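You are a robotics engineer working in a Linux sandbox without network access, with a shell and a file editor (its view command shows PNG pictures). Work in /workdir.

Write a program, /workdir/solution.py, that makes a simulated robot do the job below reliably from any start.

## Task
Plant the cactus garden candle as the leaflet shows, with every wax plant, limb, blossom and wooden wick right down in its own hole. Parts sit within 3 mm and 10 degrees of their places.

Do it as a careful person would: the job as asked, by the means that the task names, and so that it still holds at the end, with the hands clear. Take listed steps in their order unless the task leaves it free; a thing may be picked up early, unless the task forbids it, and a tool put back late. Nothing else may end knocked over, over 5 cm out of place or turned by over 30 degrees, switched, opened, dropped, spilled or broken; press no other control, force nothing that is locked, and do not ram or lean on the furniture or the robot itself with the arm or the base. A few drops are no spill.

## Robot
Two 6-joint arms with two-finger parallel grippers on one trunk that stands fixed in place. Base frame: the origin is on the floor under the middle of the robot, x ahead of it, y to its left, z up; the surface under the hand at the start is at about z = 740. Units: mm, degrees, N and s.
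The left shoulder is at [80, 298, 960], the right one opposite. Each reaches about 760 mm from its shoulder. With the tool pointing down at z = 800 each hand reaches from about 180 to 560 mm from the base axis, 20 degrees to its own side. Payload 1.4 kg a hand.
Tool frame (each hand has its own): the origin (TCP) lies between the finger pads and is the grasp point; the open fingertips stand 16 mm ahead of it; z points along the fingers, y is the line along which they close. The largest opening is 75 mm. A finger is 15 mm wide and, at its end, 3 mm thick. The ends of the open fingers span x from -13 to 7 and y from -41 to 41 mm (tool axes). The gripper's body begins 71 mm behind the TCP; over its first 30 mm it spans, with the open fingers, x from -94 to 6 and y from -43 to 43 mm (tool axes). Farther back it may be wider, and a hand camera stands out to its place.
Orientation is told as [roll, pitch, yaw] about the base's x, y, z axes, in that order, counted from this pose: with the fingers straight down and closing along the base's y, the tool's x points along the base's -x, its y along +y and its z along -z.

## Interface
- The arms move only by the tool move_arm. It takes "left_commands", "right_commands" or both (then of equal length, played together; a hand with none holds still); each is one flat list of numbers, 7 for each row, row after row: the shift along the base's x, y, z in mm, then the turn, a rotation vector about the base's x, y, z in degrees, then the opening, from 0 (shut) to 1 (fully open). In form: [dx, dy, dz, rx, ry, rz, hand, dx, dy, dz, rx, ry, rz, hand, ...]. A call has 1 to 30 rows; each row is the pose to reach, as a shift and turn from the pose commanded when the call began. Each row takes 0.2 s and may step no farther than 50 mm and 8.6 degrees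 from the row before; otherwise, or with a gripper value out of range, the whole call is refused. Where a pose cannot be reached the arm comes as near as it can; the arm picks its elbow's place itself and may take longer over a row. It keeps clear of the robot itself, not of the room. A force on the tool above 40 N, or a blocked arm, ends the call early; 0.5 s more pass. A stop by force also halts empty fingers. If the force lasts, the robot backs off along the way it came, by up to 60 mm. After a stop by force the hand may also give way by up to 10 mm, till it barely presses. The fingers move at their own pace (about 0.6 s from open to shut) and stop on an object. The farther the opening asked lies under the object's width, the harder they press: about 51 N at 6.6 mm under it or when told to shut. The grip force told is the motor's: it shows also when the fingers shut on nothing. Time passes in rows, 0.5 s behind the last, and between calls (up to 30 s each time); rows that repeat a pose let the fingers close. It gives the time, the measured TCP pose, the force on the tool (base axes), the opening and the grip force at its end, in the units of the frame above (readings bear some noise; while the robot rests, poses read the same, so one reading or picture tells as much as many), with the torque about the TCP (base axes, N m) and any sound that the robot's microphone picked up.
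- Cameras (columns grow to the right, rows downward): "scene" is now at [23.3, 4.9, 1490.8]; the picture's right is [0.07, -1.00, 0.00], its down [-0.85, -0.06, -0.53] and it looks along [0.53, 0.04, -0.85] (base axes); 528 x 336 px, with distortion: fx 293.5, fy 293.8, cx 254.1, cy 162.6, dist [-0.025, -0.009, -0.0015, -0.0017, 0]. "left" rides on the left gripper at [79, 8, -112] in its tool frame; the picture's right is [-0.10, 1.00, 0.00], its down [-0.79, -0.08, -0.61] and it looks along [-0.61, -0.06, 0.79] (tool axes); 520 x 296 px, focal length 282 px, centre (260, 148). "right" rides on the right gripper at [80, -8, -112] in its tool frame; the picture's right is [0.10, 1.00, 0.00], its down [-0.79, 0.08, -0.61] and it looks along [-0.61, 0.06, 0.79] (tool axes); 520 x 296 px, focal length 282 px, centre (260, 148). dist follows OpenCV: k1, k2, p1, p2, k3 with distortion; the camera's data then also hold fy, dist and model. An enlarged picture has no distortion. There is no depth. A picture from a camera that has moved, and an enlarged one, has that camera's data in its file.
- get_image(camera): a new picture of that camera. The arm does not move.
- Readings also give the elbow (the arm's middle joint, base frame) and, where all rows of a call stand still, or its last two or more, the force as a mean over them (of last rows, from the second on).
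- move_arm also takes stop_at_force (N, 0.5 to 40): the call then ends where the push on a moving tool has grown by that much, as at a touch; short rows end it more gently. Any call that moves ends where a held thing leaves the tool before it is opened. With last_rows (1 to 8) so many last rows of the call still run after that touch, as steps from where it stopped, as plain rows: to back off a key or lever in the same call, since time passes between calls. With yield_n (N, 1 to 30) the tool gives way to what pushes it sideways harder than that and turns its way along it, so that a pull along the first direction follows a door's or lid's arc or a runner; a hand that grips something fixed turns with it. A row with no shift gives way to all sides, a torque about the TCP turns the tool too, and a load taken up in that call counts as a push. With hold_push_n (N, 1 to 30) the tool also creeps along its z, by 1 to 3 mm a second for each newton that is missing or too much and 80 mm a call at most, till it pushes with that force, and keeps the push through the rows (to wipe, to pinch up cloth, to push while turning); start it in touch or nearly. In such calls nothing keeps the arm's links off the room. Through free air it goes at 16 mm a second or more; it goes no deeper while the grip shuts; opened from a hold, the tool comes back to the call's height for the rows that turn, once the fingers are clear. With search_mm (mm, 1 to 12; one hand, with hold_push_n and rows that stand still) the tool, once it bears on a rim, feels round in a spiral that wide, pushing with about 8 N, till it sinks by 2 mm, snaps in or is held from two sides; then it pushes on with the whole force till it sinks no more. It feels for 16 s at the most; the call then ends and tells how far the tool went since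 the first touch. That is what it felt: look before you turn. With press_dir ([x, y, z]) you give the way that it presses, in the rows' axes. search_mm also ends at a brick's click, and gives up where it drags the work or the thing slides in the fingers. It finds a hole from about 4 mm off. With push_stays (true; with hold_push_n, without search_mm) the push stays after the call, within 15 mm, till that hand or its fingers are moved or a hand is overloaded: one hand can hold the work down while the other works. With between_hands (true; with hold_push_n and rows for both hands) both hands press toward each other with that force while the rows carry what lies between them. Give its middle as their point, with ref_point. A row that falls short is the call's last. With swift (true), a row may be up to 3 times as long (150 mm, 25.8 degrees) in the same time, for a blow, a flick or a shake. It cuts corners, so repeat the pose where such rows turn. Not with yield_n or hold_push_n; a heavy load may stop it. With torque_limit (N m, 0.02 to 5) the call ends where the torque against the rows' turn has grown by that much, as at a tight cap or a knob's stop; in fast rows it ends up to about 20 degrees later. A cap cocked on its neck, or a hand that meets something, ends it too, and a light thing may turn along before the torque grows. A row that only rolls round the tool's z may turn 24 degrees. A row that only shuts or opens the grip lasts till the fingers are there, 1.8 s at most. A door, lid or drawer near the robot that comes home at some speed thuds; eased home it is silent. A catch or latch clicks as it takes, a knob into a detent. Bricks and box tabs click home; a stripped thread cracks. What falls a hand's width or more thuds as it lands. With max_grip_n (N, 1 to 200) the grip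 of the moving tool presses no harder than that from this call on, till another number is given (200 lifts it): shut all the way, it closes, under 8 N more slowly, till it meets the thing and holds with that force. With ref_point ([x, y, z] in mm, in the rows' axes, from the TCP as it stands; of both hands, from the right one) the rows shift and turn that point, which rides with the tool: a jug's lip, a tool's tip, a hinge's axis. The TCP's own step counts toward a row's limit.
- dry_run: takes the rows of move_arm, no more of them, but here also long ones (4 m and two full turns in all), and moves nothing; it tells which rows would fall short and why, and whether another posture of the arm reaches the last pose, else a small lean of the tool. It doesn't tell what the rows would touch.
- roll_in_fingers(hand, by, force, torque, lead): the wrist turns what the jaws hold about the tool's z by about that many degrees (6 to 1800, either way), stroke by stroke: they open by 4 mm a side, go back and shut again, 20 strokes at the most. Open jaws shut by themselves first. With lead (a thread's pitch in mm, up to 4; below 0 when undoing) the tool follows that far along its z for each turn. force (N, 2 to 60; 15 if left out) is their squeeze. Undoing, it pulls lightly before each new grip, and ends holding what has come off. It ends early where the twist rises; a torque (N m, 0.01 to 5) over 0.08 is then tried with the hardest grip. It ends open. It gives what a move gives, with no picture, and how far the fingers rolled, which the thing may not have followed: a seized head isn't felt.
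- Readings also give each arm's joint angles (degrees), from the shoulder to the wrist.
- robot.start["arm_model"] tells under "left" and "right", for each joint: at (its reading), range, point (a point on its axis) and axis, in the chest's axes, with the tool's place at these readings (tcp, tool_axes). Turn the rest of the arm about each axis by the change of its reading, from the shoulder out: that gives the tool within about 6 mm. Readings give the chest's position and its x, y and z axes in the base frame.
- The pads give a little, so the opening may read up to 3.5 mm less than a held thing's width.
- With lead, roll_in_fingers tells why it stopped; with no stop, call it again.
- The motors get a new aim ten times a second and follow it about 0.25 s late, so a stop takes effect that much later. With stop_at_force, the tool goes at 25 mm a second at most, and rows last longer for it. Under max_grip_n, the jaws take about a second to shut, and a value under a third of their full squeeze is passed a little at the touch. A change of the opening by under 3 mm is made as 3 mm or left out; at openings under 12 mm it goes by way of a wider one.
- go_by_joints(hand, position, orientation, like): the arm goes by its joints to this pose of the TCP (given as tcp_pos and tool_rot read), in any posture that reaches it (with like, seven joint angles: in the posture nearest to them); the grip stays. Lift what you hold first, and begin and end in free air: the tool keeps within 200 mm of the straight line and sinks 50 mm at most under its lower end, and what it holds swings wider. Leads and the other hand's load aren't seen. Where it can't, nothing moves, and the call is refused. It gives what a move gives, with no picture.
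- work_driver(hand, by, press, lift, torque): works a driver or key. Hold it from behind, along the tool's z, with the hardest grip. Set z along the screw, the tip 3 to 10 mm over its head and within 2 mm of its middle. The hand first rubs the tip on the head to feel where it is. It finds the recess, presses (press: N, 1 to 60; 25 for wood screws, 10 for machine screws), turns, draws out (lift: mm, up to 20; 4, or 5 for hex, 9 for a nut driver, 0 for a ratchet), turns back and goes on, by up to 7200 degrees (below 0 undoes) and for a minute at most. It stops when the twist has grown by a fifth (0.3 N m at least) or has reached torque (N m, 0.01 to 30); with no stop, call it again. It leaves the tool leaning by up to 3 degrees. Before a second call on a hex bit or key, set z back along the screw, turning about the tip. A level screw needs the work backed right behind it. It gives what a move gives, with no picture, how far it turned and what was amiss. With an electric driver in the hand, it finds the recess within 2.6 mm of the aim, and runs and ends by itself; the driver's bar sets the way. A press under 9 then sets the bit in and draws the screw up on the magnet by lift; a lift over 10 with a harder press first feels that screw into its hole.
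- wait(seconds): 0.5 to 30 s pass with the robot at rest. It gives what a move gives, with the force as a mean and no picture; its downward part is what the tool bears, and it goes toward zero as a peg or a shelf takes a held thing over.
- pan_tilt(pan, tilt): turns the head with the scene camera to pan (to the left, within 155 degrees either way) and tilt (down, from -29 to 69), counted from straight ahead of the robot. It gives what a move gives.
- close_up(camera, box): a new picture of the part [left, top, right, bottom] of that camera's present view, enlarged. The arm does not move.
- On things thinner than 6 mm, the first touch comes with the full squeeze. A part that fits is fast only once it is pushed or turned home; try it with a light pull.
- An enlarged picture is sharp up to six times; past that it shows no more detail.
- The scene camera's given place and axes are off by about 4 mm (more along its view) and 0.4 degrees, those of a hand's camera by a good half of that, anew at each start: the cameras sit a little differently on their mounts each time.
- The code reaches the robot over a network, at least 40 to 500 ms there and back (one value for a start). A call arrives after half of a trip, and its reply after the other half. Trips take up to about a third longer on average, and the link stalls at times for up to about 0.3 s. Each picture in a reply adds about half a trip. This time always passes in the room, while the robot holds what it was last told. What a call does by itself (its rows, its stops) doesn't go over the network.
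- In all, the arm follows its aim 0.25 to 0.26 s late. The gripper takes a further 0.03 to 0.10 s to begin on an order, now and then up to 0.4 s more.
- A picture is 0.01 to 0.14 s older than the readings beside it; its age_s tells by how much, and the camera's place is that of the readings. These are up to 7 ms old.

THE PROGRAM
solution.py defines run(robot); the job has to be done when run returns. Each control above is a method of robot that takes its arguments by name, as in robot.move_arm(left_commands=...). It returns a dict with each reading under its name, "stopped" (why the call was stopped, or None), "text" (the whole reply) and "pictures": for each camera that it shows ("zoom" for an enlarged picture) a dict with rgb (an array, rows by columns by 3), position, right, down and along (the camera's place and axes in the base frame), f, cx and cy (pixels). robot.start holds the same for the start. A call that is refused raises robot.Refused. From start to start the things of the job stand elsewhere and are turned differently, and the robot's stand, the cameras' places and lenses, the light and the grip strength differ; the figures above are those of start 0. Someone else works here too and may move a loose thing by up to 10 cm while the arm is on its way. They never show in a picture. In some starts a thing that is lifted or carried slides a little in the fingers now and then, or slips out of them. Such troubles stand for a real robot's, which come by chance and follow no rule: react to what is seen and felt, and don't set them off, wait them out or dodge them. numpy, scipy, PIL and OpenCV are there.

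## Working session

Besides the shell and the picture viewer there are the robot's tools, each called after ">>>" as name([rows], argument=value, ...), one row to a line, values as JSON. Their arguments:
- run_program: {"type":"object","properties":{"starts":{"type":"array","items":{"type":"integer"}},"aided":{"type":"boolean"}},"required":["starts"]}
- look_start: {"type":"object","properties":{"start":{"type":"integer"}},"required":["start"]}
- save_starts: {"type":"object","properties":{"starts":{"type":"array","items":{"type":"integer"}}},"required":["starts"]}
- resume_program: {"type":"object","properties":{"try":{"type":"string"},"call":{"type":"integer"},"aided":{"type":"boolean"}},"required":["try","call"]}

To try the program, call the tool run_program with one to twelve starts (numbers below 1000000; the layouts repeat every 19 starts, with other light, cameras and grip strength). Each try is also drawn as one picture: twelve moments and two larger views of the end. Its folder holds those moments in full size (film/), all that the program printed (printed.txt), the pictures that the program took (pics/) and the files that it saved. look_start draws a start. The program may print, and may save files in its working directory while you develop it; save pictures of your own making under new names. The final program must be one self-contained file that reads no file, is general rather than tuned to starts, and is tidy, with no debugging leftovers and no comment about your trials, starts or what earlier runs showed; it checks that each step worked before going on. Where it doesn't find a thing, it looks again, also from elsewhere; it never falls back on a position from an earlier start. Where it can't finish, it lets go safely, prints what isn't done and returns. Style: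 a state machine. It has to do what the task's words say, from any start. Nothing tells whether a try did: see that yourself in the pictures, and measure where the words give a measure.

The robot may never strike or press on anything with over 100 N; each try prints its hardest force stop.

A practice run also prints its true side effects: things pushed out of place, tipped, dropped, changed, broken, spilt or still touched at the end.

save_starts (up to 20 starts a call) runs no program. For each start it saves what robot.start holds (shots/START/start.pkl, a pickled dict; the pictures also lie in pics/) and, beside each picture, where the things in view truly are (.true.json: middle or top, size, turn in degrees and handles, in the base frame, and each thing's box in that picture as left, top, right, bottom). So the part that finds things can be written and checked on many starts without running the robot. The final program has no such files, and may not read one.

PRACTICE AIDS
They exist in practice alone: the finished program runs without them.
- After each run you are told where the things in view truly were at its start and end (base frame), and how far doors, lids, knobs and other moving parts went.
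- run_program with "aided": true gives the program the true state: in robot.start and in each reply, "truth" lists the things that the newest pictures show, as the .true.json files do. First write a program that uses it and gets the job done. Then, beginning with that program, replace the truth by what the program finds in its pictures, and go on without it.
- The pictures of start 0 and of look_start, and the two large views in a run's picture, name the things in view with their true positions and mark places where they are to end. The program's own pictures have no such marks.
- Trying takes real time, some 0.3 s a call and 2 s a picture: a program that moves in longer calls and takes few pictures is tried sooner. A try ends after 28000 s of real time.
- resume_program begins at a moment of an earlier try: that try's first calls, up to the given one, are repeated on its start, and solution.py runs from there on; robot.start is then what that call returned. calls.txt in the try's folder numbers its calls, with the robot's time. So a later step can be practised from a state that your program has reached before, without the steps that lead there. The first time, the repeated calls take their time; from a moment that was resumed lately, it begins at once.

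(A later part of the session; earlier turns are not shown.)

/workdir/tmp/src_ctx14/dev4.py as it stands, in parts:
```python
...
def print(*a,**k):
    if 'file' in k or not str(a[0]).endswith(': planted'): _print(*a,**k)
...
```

```bash
cd /workdir; cat src/28_terrain.py
```

```text
# ------------------------------------------------------ heights and spacing
GRID_CORNER, GRID_SHAPE = np.array([-330, -660]), (660, 1320)
WALLS = 628.0
MARGINS = 1.5 ** np.arange(10)
TIERS = 4
TROUGH_SIDES = ([block((s * 53, s * 57.5), (-135, 135), (BOARD, RIM)) for s in (1, -1)]
                + [block((-57.5, 57.5), (s * 130.5, s * 135), (BOARD, RIM)) for s in (1, -1)])
FIXTURES = ([block((-222.5, 102.5), (-405, 405), (TABLE, BOARD)), block((-57.5, 57.5), (-135, 135), (BOARD, WAX))]
            + [block((x - 13, x + 13), (y - 13, y + 13), (BOARD, STAND_TOP)) for x, y, _ in STANDS] + TROUGH_SIDES)


def cells(X):
    i, j = (np.clip((X[..., k] - GRID_CORNER[k]).astype(np.int32), 0, GRID_SHAPE[k] - 1) for k in (0, 1))
    return i * GRID_SHAPE[1] + j


def raise_ground(heights, body):
    """A copy of a map of millimetres over the table, with the top of a body added."""
    heights = heights.copy()
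    for solid, pose in body:
        corners = apply(pose, solid.corners)[:, :2] - GRID_CORNER
        low, high = (np.clip(v, 0, GRID_SHAPE).astype(int) for v in (corners.min(0) - 1, corners.max(0) + 2))
        window = np.s_[low[0]:high[0], low[1]:high[1]]
        planes = solid.planes @ inverse(pose)
        upward = planes[:, 2] >= 0
        xy = np.moveaxis(np.mgrid[window], 0, -1) + GRID_CORNER + 0.5
        z = (0.2 - xy @ planes[:, :2].T - planes[:, 3]) / (planes[:, 2] + np.where(upward, 1e-4, -1e-4))
        top, bottom = z[..., upward].min(-1), z[..., ~upward].max(-1)
        heights[window] = np.maximum(heights[window], np.clip(np.where(top >= bottom, top - TABLE, 0), 0, 255).round())
    return heights


GROUND = raise_ground(np.zeros(GRID_SHAPE, np.uint8), [(solid, np.eye(4)) for solid in FIXTURES])


def ground_at(X, heights=GROUND):
    return TABLE + heights.ravel()[cells(X)]


def gaps(X, solid, pose):
    """About how far the points lie outside a solid."""
    planes = (solid.planes @ inverse(pose)).astype(np.float32)
    return (planes[:, :3] @ X.reshape(-1, 3).T.astype(np.float32) + planes[:, 3:]).max(0).reshape(X.shape[:-1])


def hidden(X, eye, heights=GROUND, body=()):
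    """Which points the ground or a body hides from an eye."""
    ray = np.asarray(eye) - X
    way = X[..., None, :] + unit(ray)[..., None, :] * np.arange(2, 110, 3.0)[:, None]
    found = (way[..., 2] < ground_at(way, heights) - 0.5).any(-1)
    for solid, pose in body:
        planes = solid.planes @ inverse(pose)
        slope = ray @ planes[:, :3].T + 1e-9
        share = -(X @ planes[:, :3].T + planes[:, 3]) / slope
        found |= np.where(slope < 0, share, 0).max(-1).clip(0) < np.where(slope > 0, share, 1).min(-1).clip(None, 1)
    return found


class Cloud:
    """Points on the skin of some solids, each with the number of the margin that it needs at the least."""

    def __init__(self, solids, spacing, margin):
        shares = np.array([(a, b, 12 - a - b) for a in range(13) for b in range(13 - a)]) / 12
        X = np.vstack([solid.corners for solid in solids] + [(shares @ solid.faces).reshape(-1, 3) for solid in solids])
        tree, covered, kept = cKDTree(X), np.zeros(len(X), bool), []
        for k, radius in enumerate(spacing(X) + np.zeros(len(X))):
            if not covered[k]:
                kept.append(k)
                covered[tree.query_ball_point(X[k], radius)] = True
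        self.points = X[kept]
        self.needs = np.rint(np.log(margin(self.points) + np.zeros(len(kept))) / np.log(MARGINS[1])).astype(int).clip(0, 6)


def from_tips(X):
    return np.hypot(np.maximum(np.abs(X[:, 0]) - 6, 0), 16 - X[:, 2])


def gripper_cloud(solids):
    return Cloud(solids, lambda X: 2.9 + 0.15 * from_tips(X), lambda X: 0.8 + 0.04 * from_tips(X))


FINGER_CLOUDS = {side: gripper_cloud(solids) for side, solids in FINGERS.items()}
HOUSING_CLOUDS = {hand: gripper_cloud(solids) for hand, solids in HOUSING.items()}
LINK_CLOUDS = [Cloud([solid], lambda X: 45, lambda X: 8) for solid in LINKS]
PART_CLOUDS = {kind: Cloud(solids, lambda X: 5, lambda X: 1.5) for kind, solids in SOLIDS.items()}


def gripper_points(hand, opening):
    """Points of the gripper in the tool's frame for one or more openings, and the margins that they need."""
    clouds = FINGER_CLOUDS | {0: HOUSING_CLOUDS[hand]}
    points = [cloud.points + np.multiply.outer(opening, [[0, side / 2, 0]]) for side, cloud in clouds.items()]
    return np.concatenate(points, axis=-2), np.concatenate([cloud.needs for cloud in clouds.values()])


def room_from(X, needs, body):
    """For each set of points, how many tiers of margin it keeps from a body: 0 is too near."""
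    least, margins = np.full(len(X), np.inf), np.broadcast_to(MARGINS[needs], X.shape[:2])
    middle = X[:, ::8].mean(1)
    reach = np.linalg.norm(X[:1] - middle[:1, None], axis=-1).max(initial=0) + 60
    for solid, pose in body:
        near = (least >= 1) & (gaps(middle, solid, pose) < reach)
        if near.any():
            least[near] = np.minimum(least[near], (gaps(X[near], solid, pose) / margins[near]).min(1))
    return np.searchsorted(MARGINS[:TIERS], least, side="right")


def room_from_gripper(X, needs, hand, openings):
    """Tiers of margin for sets of points in a tool's frame, each with its own opening of that gripper."""
    folded = X.copy()
    folded[..., 1] = np.abs(X[..., 1]) - openings[:, None] / 2
    return np.minimum(room_from(folded, needs, [(solid, np.eye(4)) for solid in FINGERS[1]]),
                      room_from(X, needs, [(solid, np.eye(4)) for solid in HOUSING[hand]]))


class Terrain:
    """What a hand has to keep clear of: a map of heights, the walls, and one more body."""

    def __init__(self, heights, body):
        self.heights, self.body, self.levels = heights, body, []
        grown, done = heights, 0
        for margin in MARGINS:
            more = int(round(margin)) - done
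            offsets = np.arange(-more, more + 1)
            grown, done = cv2.dilate(grown, (np.hypot(offsets, offsets[:, None]) < more + 0.5).astype(np.uint8)), done + more
            self.levels.append(grown.ravel())
        self.levels = np.concatenate(self.levels)

    def room(self, X, needs):
        """For each set of points, how many tiers of margin it keeps: 0 is too near."""
        needs = np.broadcast_to(needs, X.shape[:2])
        tiers, index = np.zeros(len(X), int), cells(X) + needs.astype(np.int32) * self.heights.size
        alive = np.flatnonzero((np.abs(X[..., 1]) < WALLS).all(1))
        for tier in range(TIERS):
            floor = self.levels[index[alive] + tier * self.heights.size] + (TABLE + MARGINS[needs[alive] + tier])
            alive = alive[(X[alive, :, 2] >= floor).all(1)]
            tiers[alive] += 1
        clear = tiers > 0
        tiers[clear] = np.minimum(tiers[clear], room_from(X[clear], needs[clear], self.body))
        return tiers
```

```bash
cd /workdir; sed -n 150,426p src/35_fit.py
```

```text
class Sight:
    """What a picture tells of a part: pixels that are `inside` it, pixels that are `outside`, and neither.

    Among `cluttered` pixels other things may have the part's colour. `peg` is the pixel of its peg's middle.
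    """

    def __init__(self, view, inside, outside, cluttered=False, peg=None):
        self.view, self.inside, self.outside, self.peg = view, inside, outside, peg
        depth = np.where(outside, distance_to(~outside) - 0.5, 0.5 - distance_to(outside))
        smooth = cv2.GaussianBlur(depth, (0, 0), 2)
        self.fields = np.dstack([cv2.GaussianBlur(depth, (0, 0), 0.7), cv2.Sobel(smooth, -1, 1, 0),
                                 cv2.Sobel(smooth, -1, 0, 1), distance_to(inside)])
        self.rim = np.argwhere(inside & ~morph(inside, cv2.MORPH_ERODE, 1) & ~np.asarray(cluttered))[:, ::-1] + 0.5


class Outline:
    """The outline of some solids in a sight, moved by some millimetres in the picture.

    Its comparisons give places on it, the ways in the picture that mend them, their
    misses in millimetres, the misses that are to be expected, and the lengths that they stand for.
    """

    def __init__(self, sight, solids, pose, shift):
        self.sight, self.pose, self.shift, view = sight, pose, shift, sight.view
        ends, strays, self.firsts = [], [], []
        for solid in solids:
            X = apply(pose, solid.corners)
            order = cv2.convexHull(view.project(X).astype(np.float32), returnPoints=False)[:, 0]
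            pairs = np.stack([order, np.roll(order, -1)], 1)
            self.firsts.append(sum(map(len, ends)))
            ends.append(X[pairs])
            strays.append(solid.stray[pairs].mean(1))
        self.ends, self.scale = np.vstack(ends), view.scale(pose[:3, 3])
        self.strays = np.concatenate(strays) + 0.7 / self.scale
        uv = view.project(self.ends) + shift * self.scale
        self.starts, self.steps = uv[:, 0], uv[:, 1] - uv[:, 0] + 1e-9
        self.normals = unit(self.steps[:, ::-1] * [1, -1])

    def beyond(self, pixels):
        """How far pixels lie beyond each edge, and beyond each solid."""
        edges = (pixels @ self.normals.T - (self.normals * self.starts).sum(1)) / self.scale
        return edges, np.maximum.reduceat(edges, self.firsts, axis=1)

    def places(self, edge, share):
        return self.ends[edge, 0] + share[:, None] * (self.ends[edge, 1] - self.ends[edge, 0])

    def against_edges(self):
        """Compares the visible outline with the edge of the outside pixels."""
        view, lengths = self.sight.view, np.linalg.norm(self.steps, axis=1) / self.scale
        at = np.arange(0.6, lengths.sum(), 1.2)
        edge = np.searchsorted(lengths.cumsum(), at)
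        share = 1 - (lengths.cumsum()[edge] - at) / lengths[edge]
        X, pixels = self.places(edge, share), self.starts[edge] + share[:, None] * self.steps[edge]
        depth, *slope, _ = sample(self.sight.fields, pixels).T
        outward = unit(np.stack(slope, 1) + 1e-9)
        bordered = sample(self.sight.fields, pixels - depth[:, None] * outward)[:, 3] < 1.5 + 0.25 * self.scale
        seen = (self.beyond(pixels)[1].min(1) > -0.1) & ((pixels > 1) & (pixels < view.size - 1)).all(1)
        seen[seen] = ~hidden(X[seen], view.eye)
        miss, allowed = depth / self.scale, 0.4 + 1.6 * self.strays[edge]
        self.tally = np.array([seen, seen & bordered & (np.abs(miss) < allowed), seen & (miss > allowed + 0.5)]).sum(1)
        used = seen & ((miss > 0) | (bordered & ((outward * self.normals[edge]).sum(1) > 0.5)))
        return X[used], -outward[used], miss[used], self.strays[edge[used]], 1.2

    def against_rim(self, reach):
        """Compares the outline with those inside pixels near it that it leaves bare."""
        rim, around = self.sight.rim, reach * self.scale
        rim = rim[((rim > self.starts.min(0) - around) & (rim < self.starts.max(0) + around)).all(1)]
        stride = max(int(self.scale), 1, len(rim) // 400)
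        rim = rim[::stride]
        edges, solids = self.beyond(rim)
        left = (solids.min(1) > 0) & (solids.min(1) < reach)
        owner = np.searchsorted(self.firsts, np.arange(len(self.ends)), side="right") - 1
        edge = np.where(owner == solids[left].argmin(1)[:, None], edges[left], -np.inf).argmax(1)
        share = ((rim[left] - self.starts[edge]) * self.steps[edge]).sum(1) / (self.steps[edge] ** 2).sum(1)
        return (self.places(edge, share.clip(0, 1)), self.normals[edge], solids[left].min(1), self.strays[edge],
                stride / self.scale)

    def against_peg(self):
        """Compares the middle of the peg with where it was found."""
        X = apply(self.pose, PEG_MIDDLE)
        miss = (self.sight.peg - self.sight.view.project(X)) / self.scale - self.shift
        self.tally += [15, 15 * (np.linalg.norm(miss) < 1.5), 0]
        return np.array([X, X]), np.eye(2), miss, np.full(2, 0.6), 16.0


class Fit:
    """The pose of some solids that suits the sights best, within `reach` millimetres of a guess.

    The guess holds within `spread`: millimetres along, and degrees about, the axes of the frame `about`.
    Each sight may be shifted by its view's slack, and may show all things a little too thick or too thin.
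    `agree` and `clash` are the shares of the outline that lie on a seen edge and on plain background.
    """

    def __init__(self, solids, sights, guess, about, spread, reach):
        slack = np.concatenate([spread] + [[sight.view.slack, sight.view.slack, SWELL] for sight in sights])
        x, local = np.zeros(len(slack)), inverse(about) @ guess
        for blur in reach * np.array([1, 1, 0.7, 0.7, 0.5, 0.5, 0.3, 0.3, 0.2, 0.1, 0.1, 0.05, 0, 0, 0, 0]):
            pivot, tally, spill = about @ twist(x[:6]), np.zeros(3), 0
            H, g = np.diag(slack ** -2.0), -x / slack ** 2
            for k, sight in enumerate(sights):
                view, own = sight.view, slice(6 + 3 * k, 9 + 3 * k)
                outline = Outline(sight, solids, pivot @ local, x[own][:2])
                edges, rim = outline.against_edges(), outline.against_rim(5 + 1.5 * blur)
                terms = [(edges, edges[2] > 0, -1), (rim, False, 1)]
                terms += [] if sight.peg is None else [(outline.against_peg(), True, 0)]
                tally, spill = tally + outline.tally, spill + rim[4] * (rim[2] > 1 + 2 * rim[3]).sum()
                for (X, way, miss, stray, length), firm, outward in terms:
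                    slant = (way * (view.project(X) - view.centre)).sum(1) / view.f
                    push = np.column_stack([way, -slant]) @ view.pose[:3, :3].T
                    J, miss = np.zeros((len(X), len(x))), miss - outward * x[own][2]
                    J[:, :3], J[:, own] = push @ about[:3, :3], np.c_[way, np.full(len(X), outward)]
                    J[:, 3:6] = np.radians(np.cross(X - pivot[:3, 3], push)) @ about[:3, :3]
                    trust = 1 / (1 + (miss / (3 * stray + 0.5 * blur)) ** 2)
                    weight = length / 4 / (stray + 0.1 * blur) ** 2 * np.where(firm, trust, 0.65 * trust ** 2)
                    H, g = H + J.T @ (J * weight[:, None]), g + J.T @ (miss * weight)
            x = x + np.linalg.solve(H + np.diag(0.02 * H.diagonal() + 0.03), g)
        self.pose, self.shifts = about @ twist(x[:6]) @ local, x[6:].reshape(-1, 3)[:, :2]
        self.slacks = np.sqrt(np.linalg.inv(H).diagonal()[6:]).reshape(-1, 3)[:, :2].max(1)
        self.agree, self.clash, self.spill = np.append(tally[1:], spill / 1.2) / (tally[0] + 10)
        surprise = ((x / slack) ** 2 - 4).clip(0, 25).sum()
        self.merit = self.agree - 2.5 * self.clash - 0.5 * min(self.spill, 0.4) - 0.004 * surprise


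def rib_axis(sights, centre, radius):
    """The line through the centre of a ball on which its ribs meet, or None."""
    normals, weights = [], []
    for sight in sights:
        view, scale = sight.view, sight.view.scale(centre)
        grey = np.log(cv2.GaussianBlur(view.rgb[..., 1].astype(np.float32), (0, 0), max(0.2 * scale, 0.8)) + 12)
        doubled = (cv2.Sobel(grey, -1, 1, 0) + 1j * cv2.Sobel(grey, -1, 0, 1)) ** 2
        rows, cols = (index[::int(scale ** 2) + 1] for index in np.nonzero(morph(sight.inside, cv2.MORPH_ERODE, 1.5 * scale)))
        across = np.sqrt(ndimage.gaussian_filter(doubled, 0.6 * scale)[rows, cols]) * scale + 1e-9
        pixels = np.c_[cols, rows] + 0.5
        rays = view.rays(pixels)
        planes = np.cross(rays, view.rays(pixels + unit(np.c_[-across.imag, across.real])))
        near = view.eye + rays * (rays @ (centre - view.eye))[:, None] - centre
        depth = radius ** 2 - (near ** 2).sum(1)
        hit = depth > 0.2 * radius ** 2
        outward = (near[hit] - rays[hit] * np.sqrt(depth[hit, None])) / radius
        normals.append(unit(planes[hit] - outward * (planes[hit] * outward).sum(1, keepdims=True)))
        weights.append(np.minimum(np.abs(across[hit]), 0.6) ** 2)
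    normals, weights, axis = np.vstack(normals), np.concatenate(weights), np.zeros(3)
    for width in (1, 0.7, 0.5, 0.4, 0.3, 0.25, 0.2, 0.2):
        trust = weights / (1 + (normals @ axis / width) ** 2) ** 2
        axis = np.linalg.eigh(normals.T @ (normals * trust[:, None]))[1][:, 0]
    return axis if len(normals) > 10 * radius and trust.sum() > 0.4 * weights.sum() else None


def smooth_sole(kind, sights, pose):
    """Above 0 if the sights are smooth where the part would show its underside, below 0 if they are rough there."""
    votes = []
    for sight in sights:
        view = sight.view
        sole = silhouette(view, [(turned((0, SOLES[kind]), (0.1, SOLES[kind])), pose)])
        whole = silhouette(view, [(solid, pose) for solid in SOLIDS[kind]]) & sight.inside
        bare = sole & whole & ~silhouette(view, [(SOLIDS[kind][0], pose)], 1.5)
        facing = unit(pose[:3, 3] - view.eye) @ pose[:3, 2]
        if facing > 0.2 and bare.sum() > 50 and (whole & ~sole).sum() > 50:
            fine = detail(view, 2.5 * view.scale(pose[:3, 3]))
            ratio = np.percentile(fine[bare], 80) / (np.percentile(fine[whole & ~sole], 80) + 1e-6)
            votes.append(facing * np.clip(1.6 - 3 * ratio, -1, 1))
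    return np.mean(votes or 0)


def upended(pose, centre, axis):
    """The pose turned about a point by the least that lays the part's axis along `axis`."""
    R = Rotation.align_vectors([axis], [pose[:3, 2]])[0].as_matrix()
    return frame(R, centre - R @ centre) @ pose


def fit_part(kind, sights, guess, shift, turn, reach, about=None):
    """The fit of a part that is known within `shift` millimetres and `turn` degrees, about its middle or another frame."""
    def fit(pose, turn, reach):
        spread = np.r_[np.zeros(3) + shift, np.zeros(3) + turn]
        return Fit(SOLIDS[kind], sights, pose, frame(p=apply(pose, MIDDLES[kind])) if about is None else about, spread, reach)

    best = fit(guess, turn, reach)
    if kind in BALLS and about is None:
        centre = apply(best.pose, BALLS[kind][0] * UP)
        axis = rib_axis(sights, centre, BALLS[kind][1])
        if axis is not None and np.min(turn) > 7:
            best = fit(upended(best.pose, centre, axis * np.sign(axis @ guess[:3, 2])), 1.0, 2)
        elif axis is not None:
            best.merit -= np.clip(np.linalg.norm(np.cross(axis, best.pose[:3, 2])) - 0.15, 0, 0.25)
    if kind in SOLES and about is None:
        best.merit += 0.4 * smooth_sole(kind, sights, best.pose)
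    return best


def rest_height(kind, pose):
    """How far a part has to rise so that it rests on the ground, there or a little to one side."""
    X = apply(pose, PART_CLOUDS[kind].points) + 3 * CROSS[:, None] * [1, 1, 0]
    return min(np.percentile(ground_at(X) - X[..., 2], 99, axis=1), key=abs)


def guesses(kind, sight, blob, least, count):
    """Poses, unlike each other and above a least height, in which a part covers much of a blob and little else."""
    view, (rows, cols) = sight.view, np.nonzero(blob)
    spot = view.ground([cols.mean(), rows.mean()], BOARD + 15)
    shrink = min(0.6 / view.scale(spot), 1.0)
    slopes = (view.project(spot + np.eye(3)) - view.project(spot)) * shrink
    corners = [solid.corners - MIDDLES[kind] for solid in SOLIDS[kind]]
    half = int(np.linalg.norm(np.vstack(corners), axis=1).max() * np.linalg.norm(slopes, 2)) + 2
    corner = np.array([cols.min(), rows.min()]) * shrink - 1.4 * half
    size = (np.array([np.ptp(cols), np.ptp(rows)]) * shrink + 2.8 * half + 2).astype(int)
    worth = cv2.GaussianBlur((blob & sight.inside) - np.float32(1.3) * sight.outside, (0, 0), 0.4 / shrink)
    worth = cv2.warpAffine(worth.astype(np.float32), np.c_[shrink * np.eye(2), 0.5 * shrink - 0.5 - corner], tuple(size))
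    found = []
    for R in ATTITUDES[SYMMETRY[kind]]:
        shape = np.zeros((2 * half + 1, 2 * half + 1), np.uint8)
        for X in corners:
            cv2.fillConvexPoly(shape, cv2.convexHull((16 * (0.96 * X @ R.T @ slopes + half)).astype(np.int32)), 1, shift=4)
        _, score, _, at = cv2.minMaxLoc(cv2.matchTemplate(worth, shape.astype(np.float32), cv2.TM_CCORR))
        found.append((score * (1.04 if R[2, 2] > 0.99 else 1), (np.add(at, half + 0.5) + corner) / shrink, R))
    poses = []
    for _, uv, R in sorted(found, key=lambda entry: -entry[0]):
        if all(unlike(kind, R, pose[:3, :3]) > 40 for pose in poses):
            heights = max(least, TABLE) + np.arange(0, 100, 2.0)
            tries = frame(R, view.ground(uv, heights[:, None]) - R @ MIDDLES[kind])
            poses.append(next((pose for pose in tries if rest_height(kind, pose) < 2), tries[-1]))
        if len(poses) == count:
            break
    return poses


def search_part(kind, sights, starts, seats):
    """The best fit of a part that lies near the starting poses, or sits in one of the seats there."""
    def lying(pose, turn, bonus=0.0):
        fit = fit_part(kind, sights, pose, 10, turn, 8)
        rise = rest_height(kind, fit.pose)
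        if rise > 4 or bonus and rise > -6:
            fit = fit_part(kind, sights, shifted(fit.pose, rise * UP), np.array([8, 8, 0.1]), turn, 3 + abs(rise) / 2)
        fit.merit += bonus - 0.02 * min(abs(rest_height(kind, fit.pose)), 8)
        return fit

    fits, round_part = [lying(pose, 20) for pose in starts], SYMMETRY[kind] > 2
    best = max(fits, key=lambda fit: fit.merit).pose
    for axis in range(1 if round_part else 3):
        fits.append(lying(best @ frame(p=MIDDLES[kind]) @ frame(axis_turn(axis, 180)) @ frame(p=-MIDDLES[kind]), 20))
    fits.append(lying(max(fits, key=lambda fit: fit.merit).pose, 8, 0.02))
    if round_part:
        fits.append(lying(upended(best, apply(best, MIDDLES[kind]), UP), 0.3, 0.08))
    middles = apply(np.array(starts + [best]), MIDDLES[kind])
    for seat in seats[cdist(seats[:, :2, 3], middles[:, :2]).min(1) < 30]:
        fits.append(fit_part(kind, sights, seat, 0.3, 1.0, 3))
        fits[-1].merit += 0.08
    return max(fits, key=lambda fit: fit.merit)


# ---------------------------------------------------------------- the leaflet
LEAFLET = [block((-210, 210), (0, 299), (-6, 1))]
INK = [(-196, 181, -87, 167), (-186, 217, -77, 202), (-59, 54, 50, 40), (75, 37, 196, 37), (75, 91, 196, 91),
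       (75, 37, 75, 91), (196, 37, 196, 91), (-195, 285, 30, 285), (72, 129, 196, 129), (-60, 250, -60, 264),
       (75, 250, 75, 264), (0, 205, 0, 228), (0, 75, 0, 100)]
PAPER = [(-55, 22, 195, 22), (-190, 232, -80, 228), (60, 285, 200, 285), (75, 106, 196, 106), (-190, 150, -80, 150),
         (67, 20, 67, 110), (-55, 120, 55, 120)]


def find_leaflet(view):
    """The frame of the leaflet, which leans behind the trough, from the larger marks of its print."""
    def poses(rows):
        R = axis_turn(2, rows[..., 2]) @ axis_turn(1, 30) @ np.array([[0, 0, -1], [-1, 0, 0], [0, 1, 0]])
        return frame(R, rows * [1, 1, 0] + [0, 0, TABLE])

    ink, paper = (np.vstack([np.linspace((a, b, 0), (c, d, 0), 7) for a, b, c, d in lines]) for lines in (INK, PAPER))
    grey = view.rgb.min(2).astype(np.float32)
    dark = 1 - grey / (cv2.morphologyEx(grey, cv2.MORPH_CLOSE, np.ones((25, 25))) + 1)
    best, chance = np.array([160.0, 0, 0]), np.random.default_rng(0)
    for spread, blur in ((180, 3.5), (40, 2.5), (12, 1.5), (4, 1)):
        rows = best + chance.uniform(-1, 1, (3000, 3)) * spread * [0.5, 1, 0.12]
        image = cv2.GaussianBlur(dark, (0, 0), blur)
        shades = [cv2.remap(image, view.project(apply(poses(rows), X)).astype(np.float32) - 0.5, None, cv2.INTER_LINEAR)
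                  for X in (ink, paper)]
        scores = np.sqrt(shades[0].clip(0)).mean(1) - np.sqrt(shades[1].clip(0)).mean(1)
        best = rows[scores.argmax()]
    return poses(best) if scores.max() > 0.25 else None
```

```bash
cd /workdir; cat runs/{038,039,044,046,054,064}_*/printed.txt | grep -v "^planted" | sed 's/[0-9]\+/N/g' | sed -E 's/^(green|lime|teal|purple|red|blue|white|pink|yellow|orange|brown) //; s/ @ N//' | cut -c1-110 | sort | uniq -c | sort -rn | head -50; echo; grep -h "^pick.*small pad" runs/{044,046,054,064}_*/trace.txt | awk '{print $7, "w",$13, "tilt",$NF}' | sort | uniq -c | sort -rn | head -20
```

```text
     11 blossom release it is not seen to sit in its hole
      8 blossom insert it has not gone into its hole
      8 blossom check_hold it is not seen in the fingers
      7 pale rosette check_hold it is not seen in the fingers
      7 arm pick the fingers have not closed on it
      5 small pad insert it has not gone into its hole
      5 small barrel insert it has not gone into its hole
      5 blossom pick it is not seen before the fingers
      5 arm insert it has not gone into its hole
      4 pale rosette insert it has not gone into its hole
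      3 small pad line_up the left arm does not reach there
      3 rose pick it is not seen before the fingers
      3 plump rosette pick it is not seen before the fingers
      3 pale rosette pick it is not seen before the fingers
      3 large barrel check_hold it is not seen in the fingers
      3 blossom pick the fingers have not closed on it
      2 trunk pick the right arm did not get through: stopped in row N (right hand): the held thing left the 
      2 trunk pick it is not seen before the fingers
      2 large pad hand_over it is not seen before the fingers
      2 large barrel pick it is not seen before the fingers
      2 arm release it is not seen to sit in its hole
      2 arm line_up the right arm does not reach there
      2 arm line_up the green trunk is not seen
      2 arm insert the right arm does not reach there
      1 trunk release it is not seen to sit in its hole
      1 trunk insert it has not gone into its hole
      1 small pad pick it sticks
      1 small pad insert the left arm does not reach there
      1 small barrel pick it is not seen before the fingers
      1 rose pick the fingers have not closed on it
      1 rose insert it has not gone into its hole
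      1 plump rosette release the left arm did not get through: stopped in row N (left hand): the force on the tool pa
      1 leafy rosette pick it is not seen before the fingers
      1 large pad pick the fingers have not closed on it
      1 large pad hand_over the right arm did not get through: stopped in row N (right hand): the held thing left the 
      1 large barrel line_up the left arm does not reach there
      1 large barrel insert it has not gone into its hole
      1 blossom release the right arm did not get through: stopped in row N (right hand): the held thing left the 
      1 blossom hand_over it is not seen before the fingers
      1 arm pick it is not seen before the fingers

     56 pad w w tilt 0
     43 pad w w tilt 1
      6 pad w w tilt 2
      1 pad w w tilt 89
```

```bash
cd /workdir; for f in runs/*/trace.txt; do grep -A14 "^pick.*small pad.*w 24" $f | awk -v f=$(basename $(dirname $f)) '/^pick/{if(s)print s; s=f" "$7" lean "$11" tilt "$NF} /closed/{s=s" gap "$3} /TROUBLE/{s=s" TROUBLE "$2" "$3" "$4" "$5" "$6} /^(line_up|hand_over|set_down)/{s=s" "$1} END{if(s)print s}'; done | cut -c1-150 | awk '$6>45 || /TROUBLE/' | tail -40;  echo; for f in runs/{044,046,054,064}*/trace.txt; do grep "^pick.*small pad" $f; done | awk '{print "w",$13,$14}' | sort | uniq -c
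```

```text
031_start25 pad lean lean tilt 88 gap 20.4 line_up
031_start25 pad lean lean tilt 87 gap 20.4 hand_over gap 8.4
031_start25 pad lean lean tilt 87 gap 20.4 hand_over gap 8.8
031_start31 pad lean lean tilt 88 gap 19.9 hand_over gap 8.8
031_start32 pad lean lean tilt 88 gap 20.1 hand_over gap 8.9
035_start38 pad lean lean tilt 44 gap 19.9 hand_over TROUBLE it is not seen before
035_start38 pad lean lean tilt 87 gap 19.7 hand_over
035_start49 pad lean lean tilt 0 gap 20.9 TROUBLE the left arm did not
035_start49 pad lean lean tilt 3 gap 22.3 line_up TROUBLE the left arm does not
036_start0 pad lean lean tilt 1 TROUBLE it is not seen before
036_start0 pad lean lean tilt 134
036_start0 pad lean lean tilt 90 gap 19.5 line_up
036_start0 pad lean lean tilt 15 gap 0.0 gap fingers TROUBLE the fingers have not closed
036_start0 pad lean lean tilt 131
036_start10 pad lean lean tilt 1 TROUBLE the right arm did not
036_start14 pad lean lean tilt 89 gap 19.8 hand_over
036_start16 pad lean lean tilt 0 gap 0.0 gap fingers TROUBLE the fingers have not closed
036_start16 pad lean lean tilt 89 gap 19.2 hand_over
036_start3 pad lean lean tilt 89 gap 20.1 hand_over
036_start6 pad lean lean tilt 90 gap 20.5 hand_over
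038_start58 pad lean lean tilt 0 gap 21.1 TROUBLE it sticks   
039_start91 pad lean lean tilt 90 gap 22.6 line_up
064_start120 pad lean lean tilt 89 gap 20.0 gap 20.0 line_up

     48 w w 10
     58 w w 24
```

```bash
cd /workdir; grep -l "rescue" tmp/*.py; cat tmp/lib.py; cat tmp/a8.py; cat src/dev3.py | head -60; cat build.sh; cat tmp/e.py tmp/e1.py; python -c "import mujoco" ; python -c "import pybullet"
```

```text
tmp/final_v1.py
tmp/p1.py
tmp/q6.py
tmp/sol_031.py
tmp/sol_dev.py
import pickle,time,sys,glob,re
sys.path.insert(0,'/workdir')
for f in sorted(glob.glob('/workdir/src/[0-9]*.py')): exec(compile(open(f).read(),f,'exec'))
from mont import mont,scatter
np.set_printoptions(precision=2,suppress=True,linewidth=190)
def asview(d):
    v=View.__new__(View); v.cast=0j; v.__dict__.update(d); return v
def loadlog(run):
    L=pickle.load(open(f'/workdir/runs/{run}/log.pkl','rb'))
    for l in L:
        if isinstance(l,dict) and l.get('v'): l['v']=asview(l['v'])
    return L
def rectify(v,F,xr,yr,s=8,grid=5):
    """picture of the plane z=0 of frame F; x right, y up"""
    xs=np.arange(xr[0],xr[1],1/s); ys=np.arange(yr[1],yr[0],-1/s)
    X=np.stack([*np.meshgrid(xs,ys),np.zeros((len(ys),len(xs)))],-1)
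    uv=v.project(apply(F,X.reshape(-1,3))).reshape(len(ys),len(xs),2).astype(np.float32)-0.5
    im=cv2.remap(np.ascontiguousarray(v.rgb[...,::-1]),uv,None,cv2.INTER_CUBIC)
    im=(255*(im/255.)**0.7).astype(np.uint8); o=im.copy()
    for x in range(int(np.ceil(xr[0]/grid))*grid,int(xr[1]),grid):
        c=int((x-xr[0])*s); cv2.line(o,(c,0),(c,len(ys)),(255,0,0),1); cv2.putText(im,str(x),(c+1,10),0,0.35,(0,0,200),1); cv2.putText(o,str(x),(c+1,10),0,0.35,(0,0,200),1)
    for y in range(int(np.ceil(yr[0]/grid))*grid,int(yr[1]),grid):
        r=int((yr[1]-y)*s); cv2.line(o,(0,r),(len(xs),r),(255,0,0),1); cv2.putText(im,str(y),(0,r-1),0,0.35,(0,0,200),1); cv2.putText(o,str(y),(0,r-1),0,0.35,(0,0,200),1)
    return cv2.addWeighted(im,0.7,o,0.3,0)
def draw(v,bodies,col=(0,255,255),im=None,gamma=0.7):
    if im is None: im=np.ascontiguousarray((255*(v.rgb[...,::-1]/255.)**gamma).astype(np.uint8))
    for s,T in bodies:
        uv=v.project(apply(T,s.corners))-0.5
        cv2.polylines(im,[cv2.convexHull((np.clip(uv,-3000,3000)*16).astype(np.int32))],True,col,1,cv2.LINE_AA,4)
    return im
KIND={'large barrel cactus':('large barrel','green'),'small barrel cactus':('small barrel','teal'),'tall cactus trunk':('trunk','green'),'large cactus pad':('large pad','lime'),'small cactus pad':('small pad','lime'),'wooden wick':('wick','brown'),'cactus arm':('arm','green'),
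 'purple rosette':('leafy rosette','purple'),'white rosette':('pale rosette','white'),'green rosette':('plump rosette','green'),'blue rosette':('plump rosette','blue'),'red rosette':('rose','red'),'pink blossom':('blossom','pink'),'yellow blossom':('blossom','yellow'),'orange blossom':('blossom','orange')}
def tint(v,sight,im):
    im=im.copy(); 
    for m,c in ((sight.inside,(255,0,255)),):
        e=m&~morph(m,cv2.MORPH_ERODE,1); im[e]=c
    u=~sight.inside&~sight.outside; im[u]=(im[u]*0.6+np.array([100,0,0])).astype(np.uint8)
    return im
ROBOT_SOLIDS=[s for h in SIDE for s in LINKS+[b for b,_ in gripper(h,np.eye(4),0)]]
_load=loadlog
def loadlog(run):
    L=_load(run)
    for l in L:
        if isinstance(l,dict) and l.get('v') and hasattr(l['v'],'robot_poses'): l['v'].robot=list(zip(ROBOT_SOLIDS,l['v'].robot_poses))
    return L
def crop(im,v,X,r,n=300):
    c=v.project(X); s=v.scale(X); k=n/2/(r*s)
    im=cv2.warpAffine(im,np.array([[k,0,n/2-k*c[0]],[0,k,n/2-k*c[1]]]),(n,n),flags=cv2.INTER_LINEAR)
    return np.ascontiguousarray(im[::-1,::-1]) if v.size[0]==520 else im
def fakeroom(L):
    r=Room.__new__(Room); r.parts=[Part(*e) for e in KIT]; r.hands=[]; r.leaflet=[(LEAFLET[0],L[0]['leaflet'])]; r.wary=False; r.terrains={}
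    r.link=type('L',(),{})(); r.link.base=L[0]['base']; return r
def groups(L):
    G={}
    for l in L:
        if l['tag']=='part': G.setdefault(tuple(l['X']),[]).append(l)
    return list(G.values())

class FakeRobot:
    class Refused(Exception): pass
    def __init__(s):
        s.start=pickle.load(open(glob.glob('/workdir/shots/*/start.pkl')[0],'rb'))
    def dry_run(s,**k): return dict(text='ok')
def stateroom(run,name='state.pkl'):
    S=pickle.load(open(f'/workdir/runs/{run}/{name}','rb')); r=Room(FakeRobot()); r.wary=False
    r.link.base=S['base']; r.leaflet=[(LEAFLET[0],S['leaflet'])]
    for p,(T,m) in zip(r.parts,S['parts']): p.pose,p.merit=T,m
    for h in r.hands:
        d=S['hands'][h.name]; h.calibration.errors=d['e']; h.calibration.doubt=d['doubt']; h.mount=d['mount']; h.given_mount=d['given']; put(h,PARKING[h.name])
    return r
def put(h,q):
    h.aim=np.array(q,float); h.link.tools[h.name]=forward(h.name,h.aim)
    if h.part: h.part.pose=h.tool()@h.hold
import os,sys
os.chdir('/workdir/tmp'); os.makedirs('w_start120',exist_ok=True); os.chdir('w_start120')
import glob
for f in sorted(glob.glob('/workdir/src/[0-9]*.py'))+['/workdir/src/dev3.py','/workdir/src/dev4.py']: exec(compile(open(f).read(),f,'exec'))
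class R:
    class Refused(Exception): pass
    start={}
job,name=restore(R(),'/workdir/runs/%s/cp/%s.pkl'%tuple(sys.argv[1:3])); job.room.wary=False
st=job.choose(); w=job.way; print(job.part,st.__name__,'cost %.1f'%w.cost,w.hand.name,'lean %.0f'%lean(job.part.pose@w.grasp),'w',w.width,'target',None if w.target is None else w.target[:3,3])
if w.target is not None:
    h=w.hand
    for d,r in ((0,0),(0,12),(0,18),(0,LIFT),(STANDOFF,0)):
        T=shifted(backed(w.target@w.grasp,d),r*UP); q,m=h.solve(T)
        print(d,r,q.round(0),'margin %.1f true %.1f'%(m,backward(h.name,inverse(job.room.link.base)@T)[1]+3))


import pickle, os, time
np.set_printoptions(precision=2,suppress=True,linewidth=190)
START=int(os.getcwd().split('start')[-1]) if 'start' in os.getcwd() else -1
CENTRES=[(563,80),(613,-70),(513,80),(613,-20),(513,-70),(563,80),(613,80),(513,30),(563,-20),(513,-20),(613,-20),(613,-20),(513,-120),(563,-20),(613,-20),(563,-120),(563,30),(513,-70),(563,-20)]
C0=np.array([*CENTRES[START%19],0.])
LOG=[]
def pack(v):
    d={k:x for k,x in v.__dict__.items() if k not in('chroma','robot','nearest','plain')}
    if hasattr(v,'robot'): d['robot_poses']=np.array([p for s,p in v.robot])
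    return d
def keep(tag,v,**k): LOG.append(dict(tag=tag,v=pack(v) if v is not None else None,**k)); return v
def save(): pickle.dump(LOG,open('log.pkl','wb'))
def tool(p,az=0,lean=0,roll=0): return frame(tool_turn(az,lean,roll),p)
def setup(robot):
    room=Room(robot); t=time.process_time()
    for h in room.hands: h.travel([PARKING[h.name]])
    room.find_board()
    for h in room.hands:
        m=h.mount.copy(); room.calibrate(h); room.go(h,PARKING[h.name])
        pass
    return room
KIND={'large barrel cactus':('large barrel','green'),'small barrel cactus':('small barrel','teal'),'tall cactus trunk':('trunk','green'),'large cactus pad':('large pad','lime'),'small cactus pad':('small pad','lime'),'wooden wick':('wick','brown'),'cactus arm':('arm','green'),
 'purple rosette':('leafy rosette','purple'),'white rosette':('pale rosette','white'),'green rosette':('plump rosette','green'),'blue rosette':('plump rosette','blue'),'red rosette':('rose','red'),'pink blossom':('blossom','pink'),'yellow blossom':('blossom','yellow'),'orange blossom':('blossom','orange')}
import glob
def start_truth():
    truth=pickle.load(open(glob.glob(f'/workdir/runs/00[89]_start{START%19}/log.pkl')[0],'rb'))[-1]['truth']
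    return [t for t in truth if t['name']!='wooden wick']+[dict(name='wooden wick',centre=C0+(-150,y,769),size=[12,2,34],tilt=0,yaw=-90,foot_top_z=[752,786]) for y in (-275,-350)]
def box_centre(p):
    c=np.vstack([s.corners for s in SOLIDS[p.kind]]); return apply(p.pose,(c.min(0)+c.max(0))/2)
def compare(room,truth,loud=False):
    for t in truth:
        if t['name'] not in KIND: continue
        P=[p for p in room.parts if (p.kind,p.colour)==KIND[t['name']] and p.pose is not None]
        X=np.array(t['centre'])-C0
        if not P: print('MISSING',t['name'],X); continue
        p=min(P,key=lambda p:np.linalg.norm(box_centre(p)-X)); d=box_centre(p)-X; tilt=np.degrees(np.arccos(np.clip(p.pose[2,2],-1,1)))
        if loud or np.abs(d).max()>2 or abs(tilt-t['tilt'])>5 or p.merit<0.55: print(t['name'],X,'d',d,'tilt',t['tilt'],'%.0f merit %.2f'%(tilt,p.merit))
def state(room):
    return dict(leaflet=room.leaflet[0][1],base=room.link.base,head=(room.head.calibration.errors,room.head.wide.given),parts=[(p.pose,p.merit) for p in room.parts],
        hands={h.name:dict(e=h.calibration.errors,doubt=h.calibration.doubt,mount=h.mount,given=h.given_mount,aim=h.aim) for h in room.hands})
REFUSED=[]
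def accepts(self,rows):
    R=rows[::-(len(rows) // 30 + 1)][:30][::-1]
    try: text=self.link.call("dry_run", **self.commands(R))['text']
    except self.link.robot.Refused as e: text='fall short REFUSED '+str(e)
    if 'fall short' in text:
        REFUSED.append((self.name,self.aim,np.array(R),text)); pickle.dump(REFUSED,open('refused.pkl','wb'))
    return 'fall short' not in text
Hand.accepts=accepts
cd /workdir; cat src/[0-9]*.py "$@" > solution.py
def STOP(job,name): return job.troubles>14
def STOP(job,name): return job.troubles>8 or name=='choose' and CALLS[0]>int(open('/workdir/tmp/resume.txt').read().split('/')[-1][:-5])+60 and any(g.part is job.part and g.part for g in job.goals)Traceback (most recent call last):
  File "<string>", line 1, in <module>
    import pybullet
ModuleNotFoundError: No module named 'pybullet'
```

```bash
cd /workdir; cat tmp/q6.py | head -40; python -c "import mujoco; print(mujoco.__version__)"; cat tmp/p1.py | head -50; cat src/20_board.py
```

```text
exec(open('tmp/lib.py').read())
def runof(k): return sorted(glob.glob(f'runs/02[234]_start{k}/state.pkl'))[-1].split('/')[1]
def lean(T): return np.degrees(np.arccos(-T[2,2]))
for k,name in ((3,'green trunk'),(3,'teal small barrel'),(10,'green trunk'),(15,'green large barrel')):
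    room=stateroom(runof(k)); goals=leaflet_goals()
    for g in goals:
        p=next(p for p in room.parts if str(p)==g.name and all(x.part is not p for x in goals))
        if g.name==name: break
        p.pose=g.place; g.part=p
    t=time.process_time(); P=Planner(room,p,g.poses(p.kind),0); w=P.rescue(); print(k,name,'%.1f [%.0fs]'%(w.cost,time.process_time()-t))
    if not w.hand: continue
    h=w.hand; T=p.pose@w.grasp; q,m=h.solve(T); pts=apply(T,gripper_points(h.name,opened(w.width,TAKING))[0])
    print('  lean %.0f tilt %.0f w %.0f margin %.1f low %.1f'%(lean(T),np.degrees(np.arcsin(T[2,1])),w.width,m,(pts[:,2]-ground_at(pts)).min()),q.round(),'tips in part',apply(w.grasp,[0,0,16.]),'middle in tool',apply(inverse(w.grasp),[0,0,11.5]))
    h.part=p; h.hold=inverse(w.grasp); h.width=w.width; h.opening=w.width; put(h,q)
    ways=np.array([LIFT*UP,8*UP-STANDOFF*T[:3,2]]); print('  exits',h.room(h.solve(shifted(np.array([T]*2),ways))[0],room.terrain()))
    t=time.process_time(); P=Planner(room,p,g.poses(p.kind),0); w2=P.from_hand(h,w.grasp); print('  on',w2.cost,w2.target is not None,'[%.0fs]'%(time.process_time()-t))
    t=time.process_time(); w3=P.laying(h); print('  lay',w3.cost,w3.target[:3,3],w3.target[:3,2],'[%.1fs]'%(time.process_time()-t))
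3.10.0
exec(open('tmp/lib.py').read())
def runof(k): return sorted(glob.glob(f'runs/02[234]_start{k}/state.pkl'))[-1].split('/')[1]
def lean(T): return np.degrees(np.arccos(-T[2,2]))
def simulate(k,only=None):
    room=stateroom(runof(k)); goals=leaflet_goals(); out=[]
    for goal in goals:
        t=time.process_time(); cands=[p for p in room.parts if str(p)==goal.name and all(g.part is not p for g in goals)]; kind=cands[0].kind; P=goal.poses()[0][0]
        if only and not re.search(only,goal.name): part=cands[0]; part.pose=P; goal.part=part; continue
        ways=[(Planner(room,p,goal.poses(),0).from_rest(),p) for p in cands]
        way,part=min(ways,key=lambda e:e[0].cost); txt=''
        if way.hand is None:
            txt='RESCUE '; way,part=min([(Planner(room,p,goal.poses(),0).rescue(),p) for p in cands],key=lambda e:e[0].cost)
        txt+='%.1f '%way.cost; cost=way.cost
        for n in range(6):
            if way.hand is None: txt+='FAIL'; cost=99; break
            h=way.hand
            if h.part is None: txt+='%s%.0f/w%.0f'%(h.name[0].upper(),lean(part.pose@way.grasp),way.width)
            if way.target is not None:
                h.part=None; part.pose=way.target; txt+='>%.0f'%lean(part.pose@way.grasp)
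                if apart(part.pose,P)[0]<3:
                    if SYMMETRY[part.kind]==2 and apart(part.pose,P)[1]>90: txt+=' flipped'
                    break
                txt+=' seat(%d,%d) '%tuple(part.pose[:2,3]); way=Planner(room,part,goal.poses(),0).from_rest()
            else:
                h.part=None; o=h.other; o.part=part; o.hold=inverse(way.next_grasp); o.width=way.next_width; part.pose=h.frames(way.meeting)[-1]@inverse(way.grasp)
                txt+=' PASS w%.0f'%o.width; way=Planner(room,part,goal.poses(),0).from_hand(o,way.next_grasp)
        for h in room.hands: h.part=None
        part.pose=P; goal.part=part
        if cost>LIMIT: out.append(f"{goal.name.split(' ',1)[1] if 'ros' not in goal.name and 'bloss' not in goal.name else goal.name.split()[0]}: {txt} [{time.process_time()-t:.0f}s]")
    print(k,int(room.link.base[0,3]),'; '.join(out),flush=True)
LIMIT=8
if __name__=='__main__':
    for k in sys.argv[2:]: simulate(int(k),sys.argv[1])
    import resource; print('mem',resource.getrusage(0).ru_maxrss/1000)


# --------------------------------------------------------------- the board
# Places are told in the board's frame: x and y from the middle of the trough,
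# x toward the leaflet, and z from the floor.
TABLE, BOARD, STAND_TOP, WAX, RIM = 740.0, 749.0, 763.0, 783.0, 785.0
CHAMFER = 0.8
ROUND, WIDE_SLOT, SHORT_SLOT, THIN_SLOT = (5.6, 5.6), (5.0, 12.0), (4.0, 8.0), (2.6, 12.6)
TROUGH_HOLES = {
    "large barrel": (26, 98, ROUND), "trunk": (30, 5, WIDE_SLOT), "large pad": (30, -94, WIDE_SLOT),
    "left wick": (2, 55, THIN_SLOT), "right wick": (2, -48, THIN_SLOT),
    "purple rosette": (-34, 112, ROUND), "green rosette": (-34, 68, ROUND), "small barrel": (-32, 20, ROUND),
    "red rosette": (-34, -28, ROUND), "blue rosette": (-34, -71, ROUND), "white rosette": (-34, -114, ROUND)}
STANDS = np.array([(x, side * y, STAND_TOP) for x in (40, -55, -150) for y in (200, 275, 350) for side in (1, -1)])
SLOTTED_STANDS = {(40, 275): (WIDE_SLOT, 0), (40, -200): (WIDE_SLOT, 0), (-55, 200): (SHORT_SLOT, -90),
                  (-55, 275): (SHORT_SLOT, -90), (-150, -275): (THIN_SLOT, -90), (-150, -350): (THIN_SLOT, -90)}
ROUND_STANDS = np.array([stand for stand in STANDS if tuple(stand[:2]) not in SLOTTED_STANDS])
MARKS = np.vstack([[(x, y, WAX) for x, y, _ in TROUGH_HOLES.values()], ROUND_STANDS])
MARK_SIZES = np.array([size for _, _, size in TROUGH_HOLES.values()] + [ROUND] * len(ROUND_STANDS))
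HOLES = ([((x, y, WAX), size, -90) for x, y, size in TROUGH_HOLES.values()]
         + [(stand, *SLOTTED_STANDS.get(tuple(stand[:2]), (ROUND, 0))) for stand in STANDS])
```

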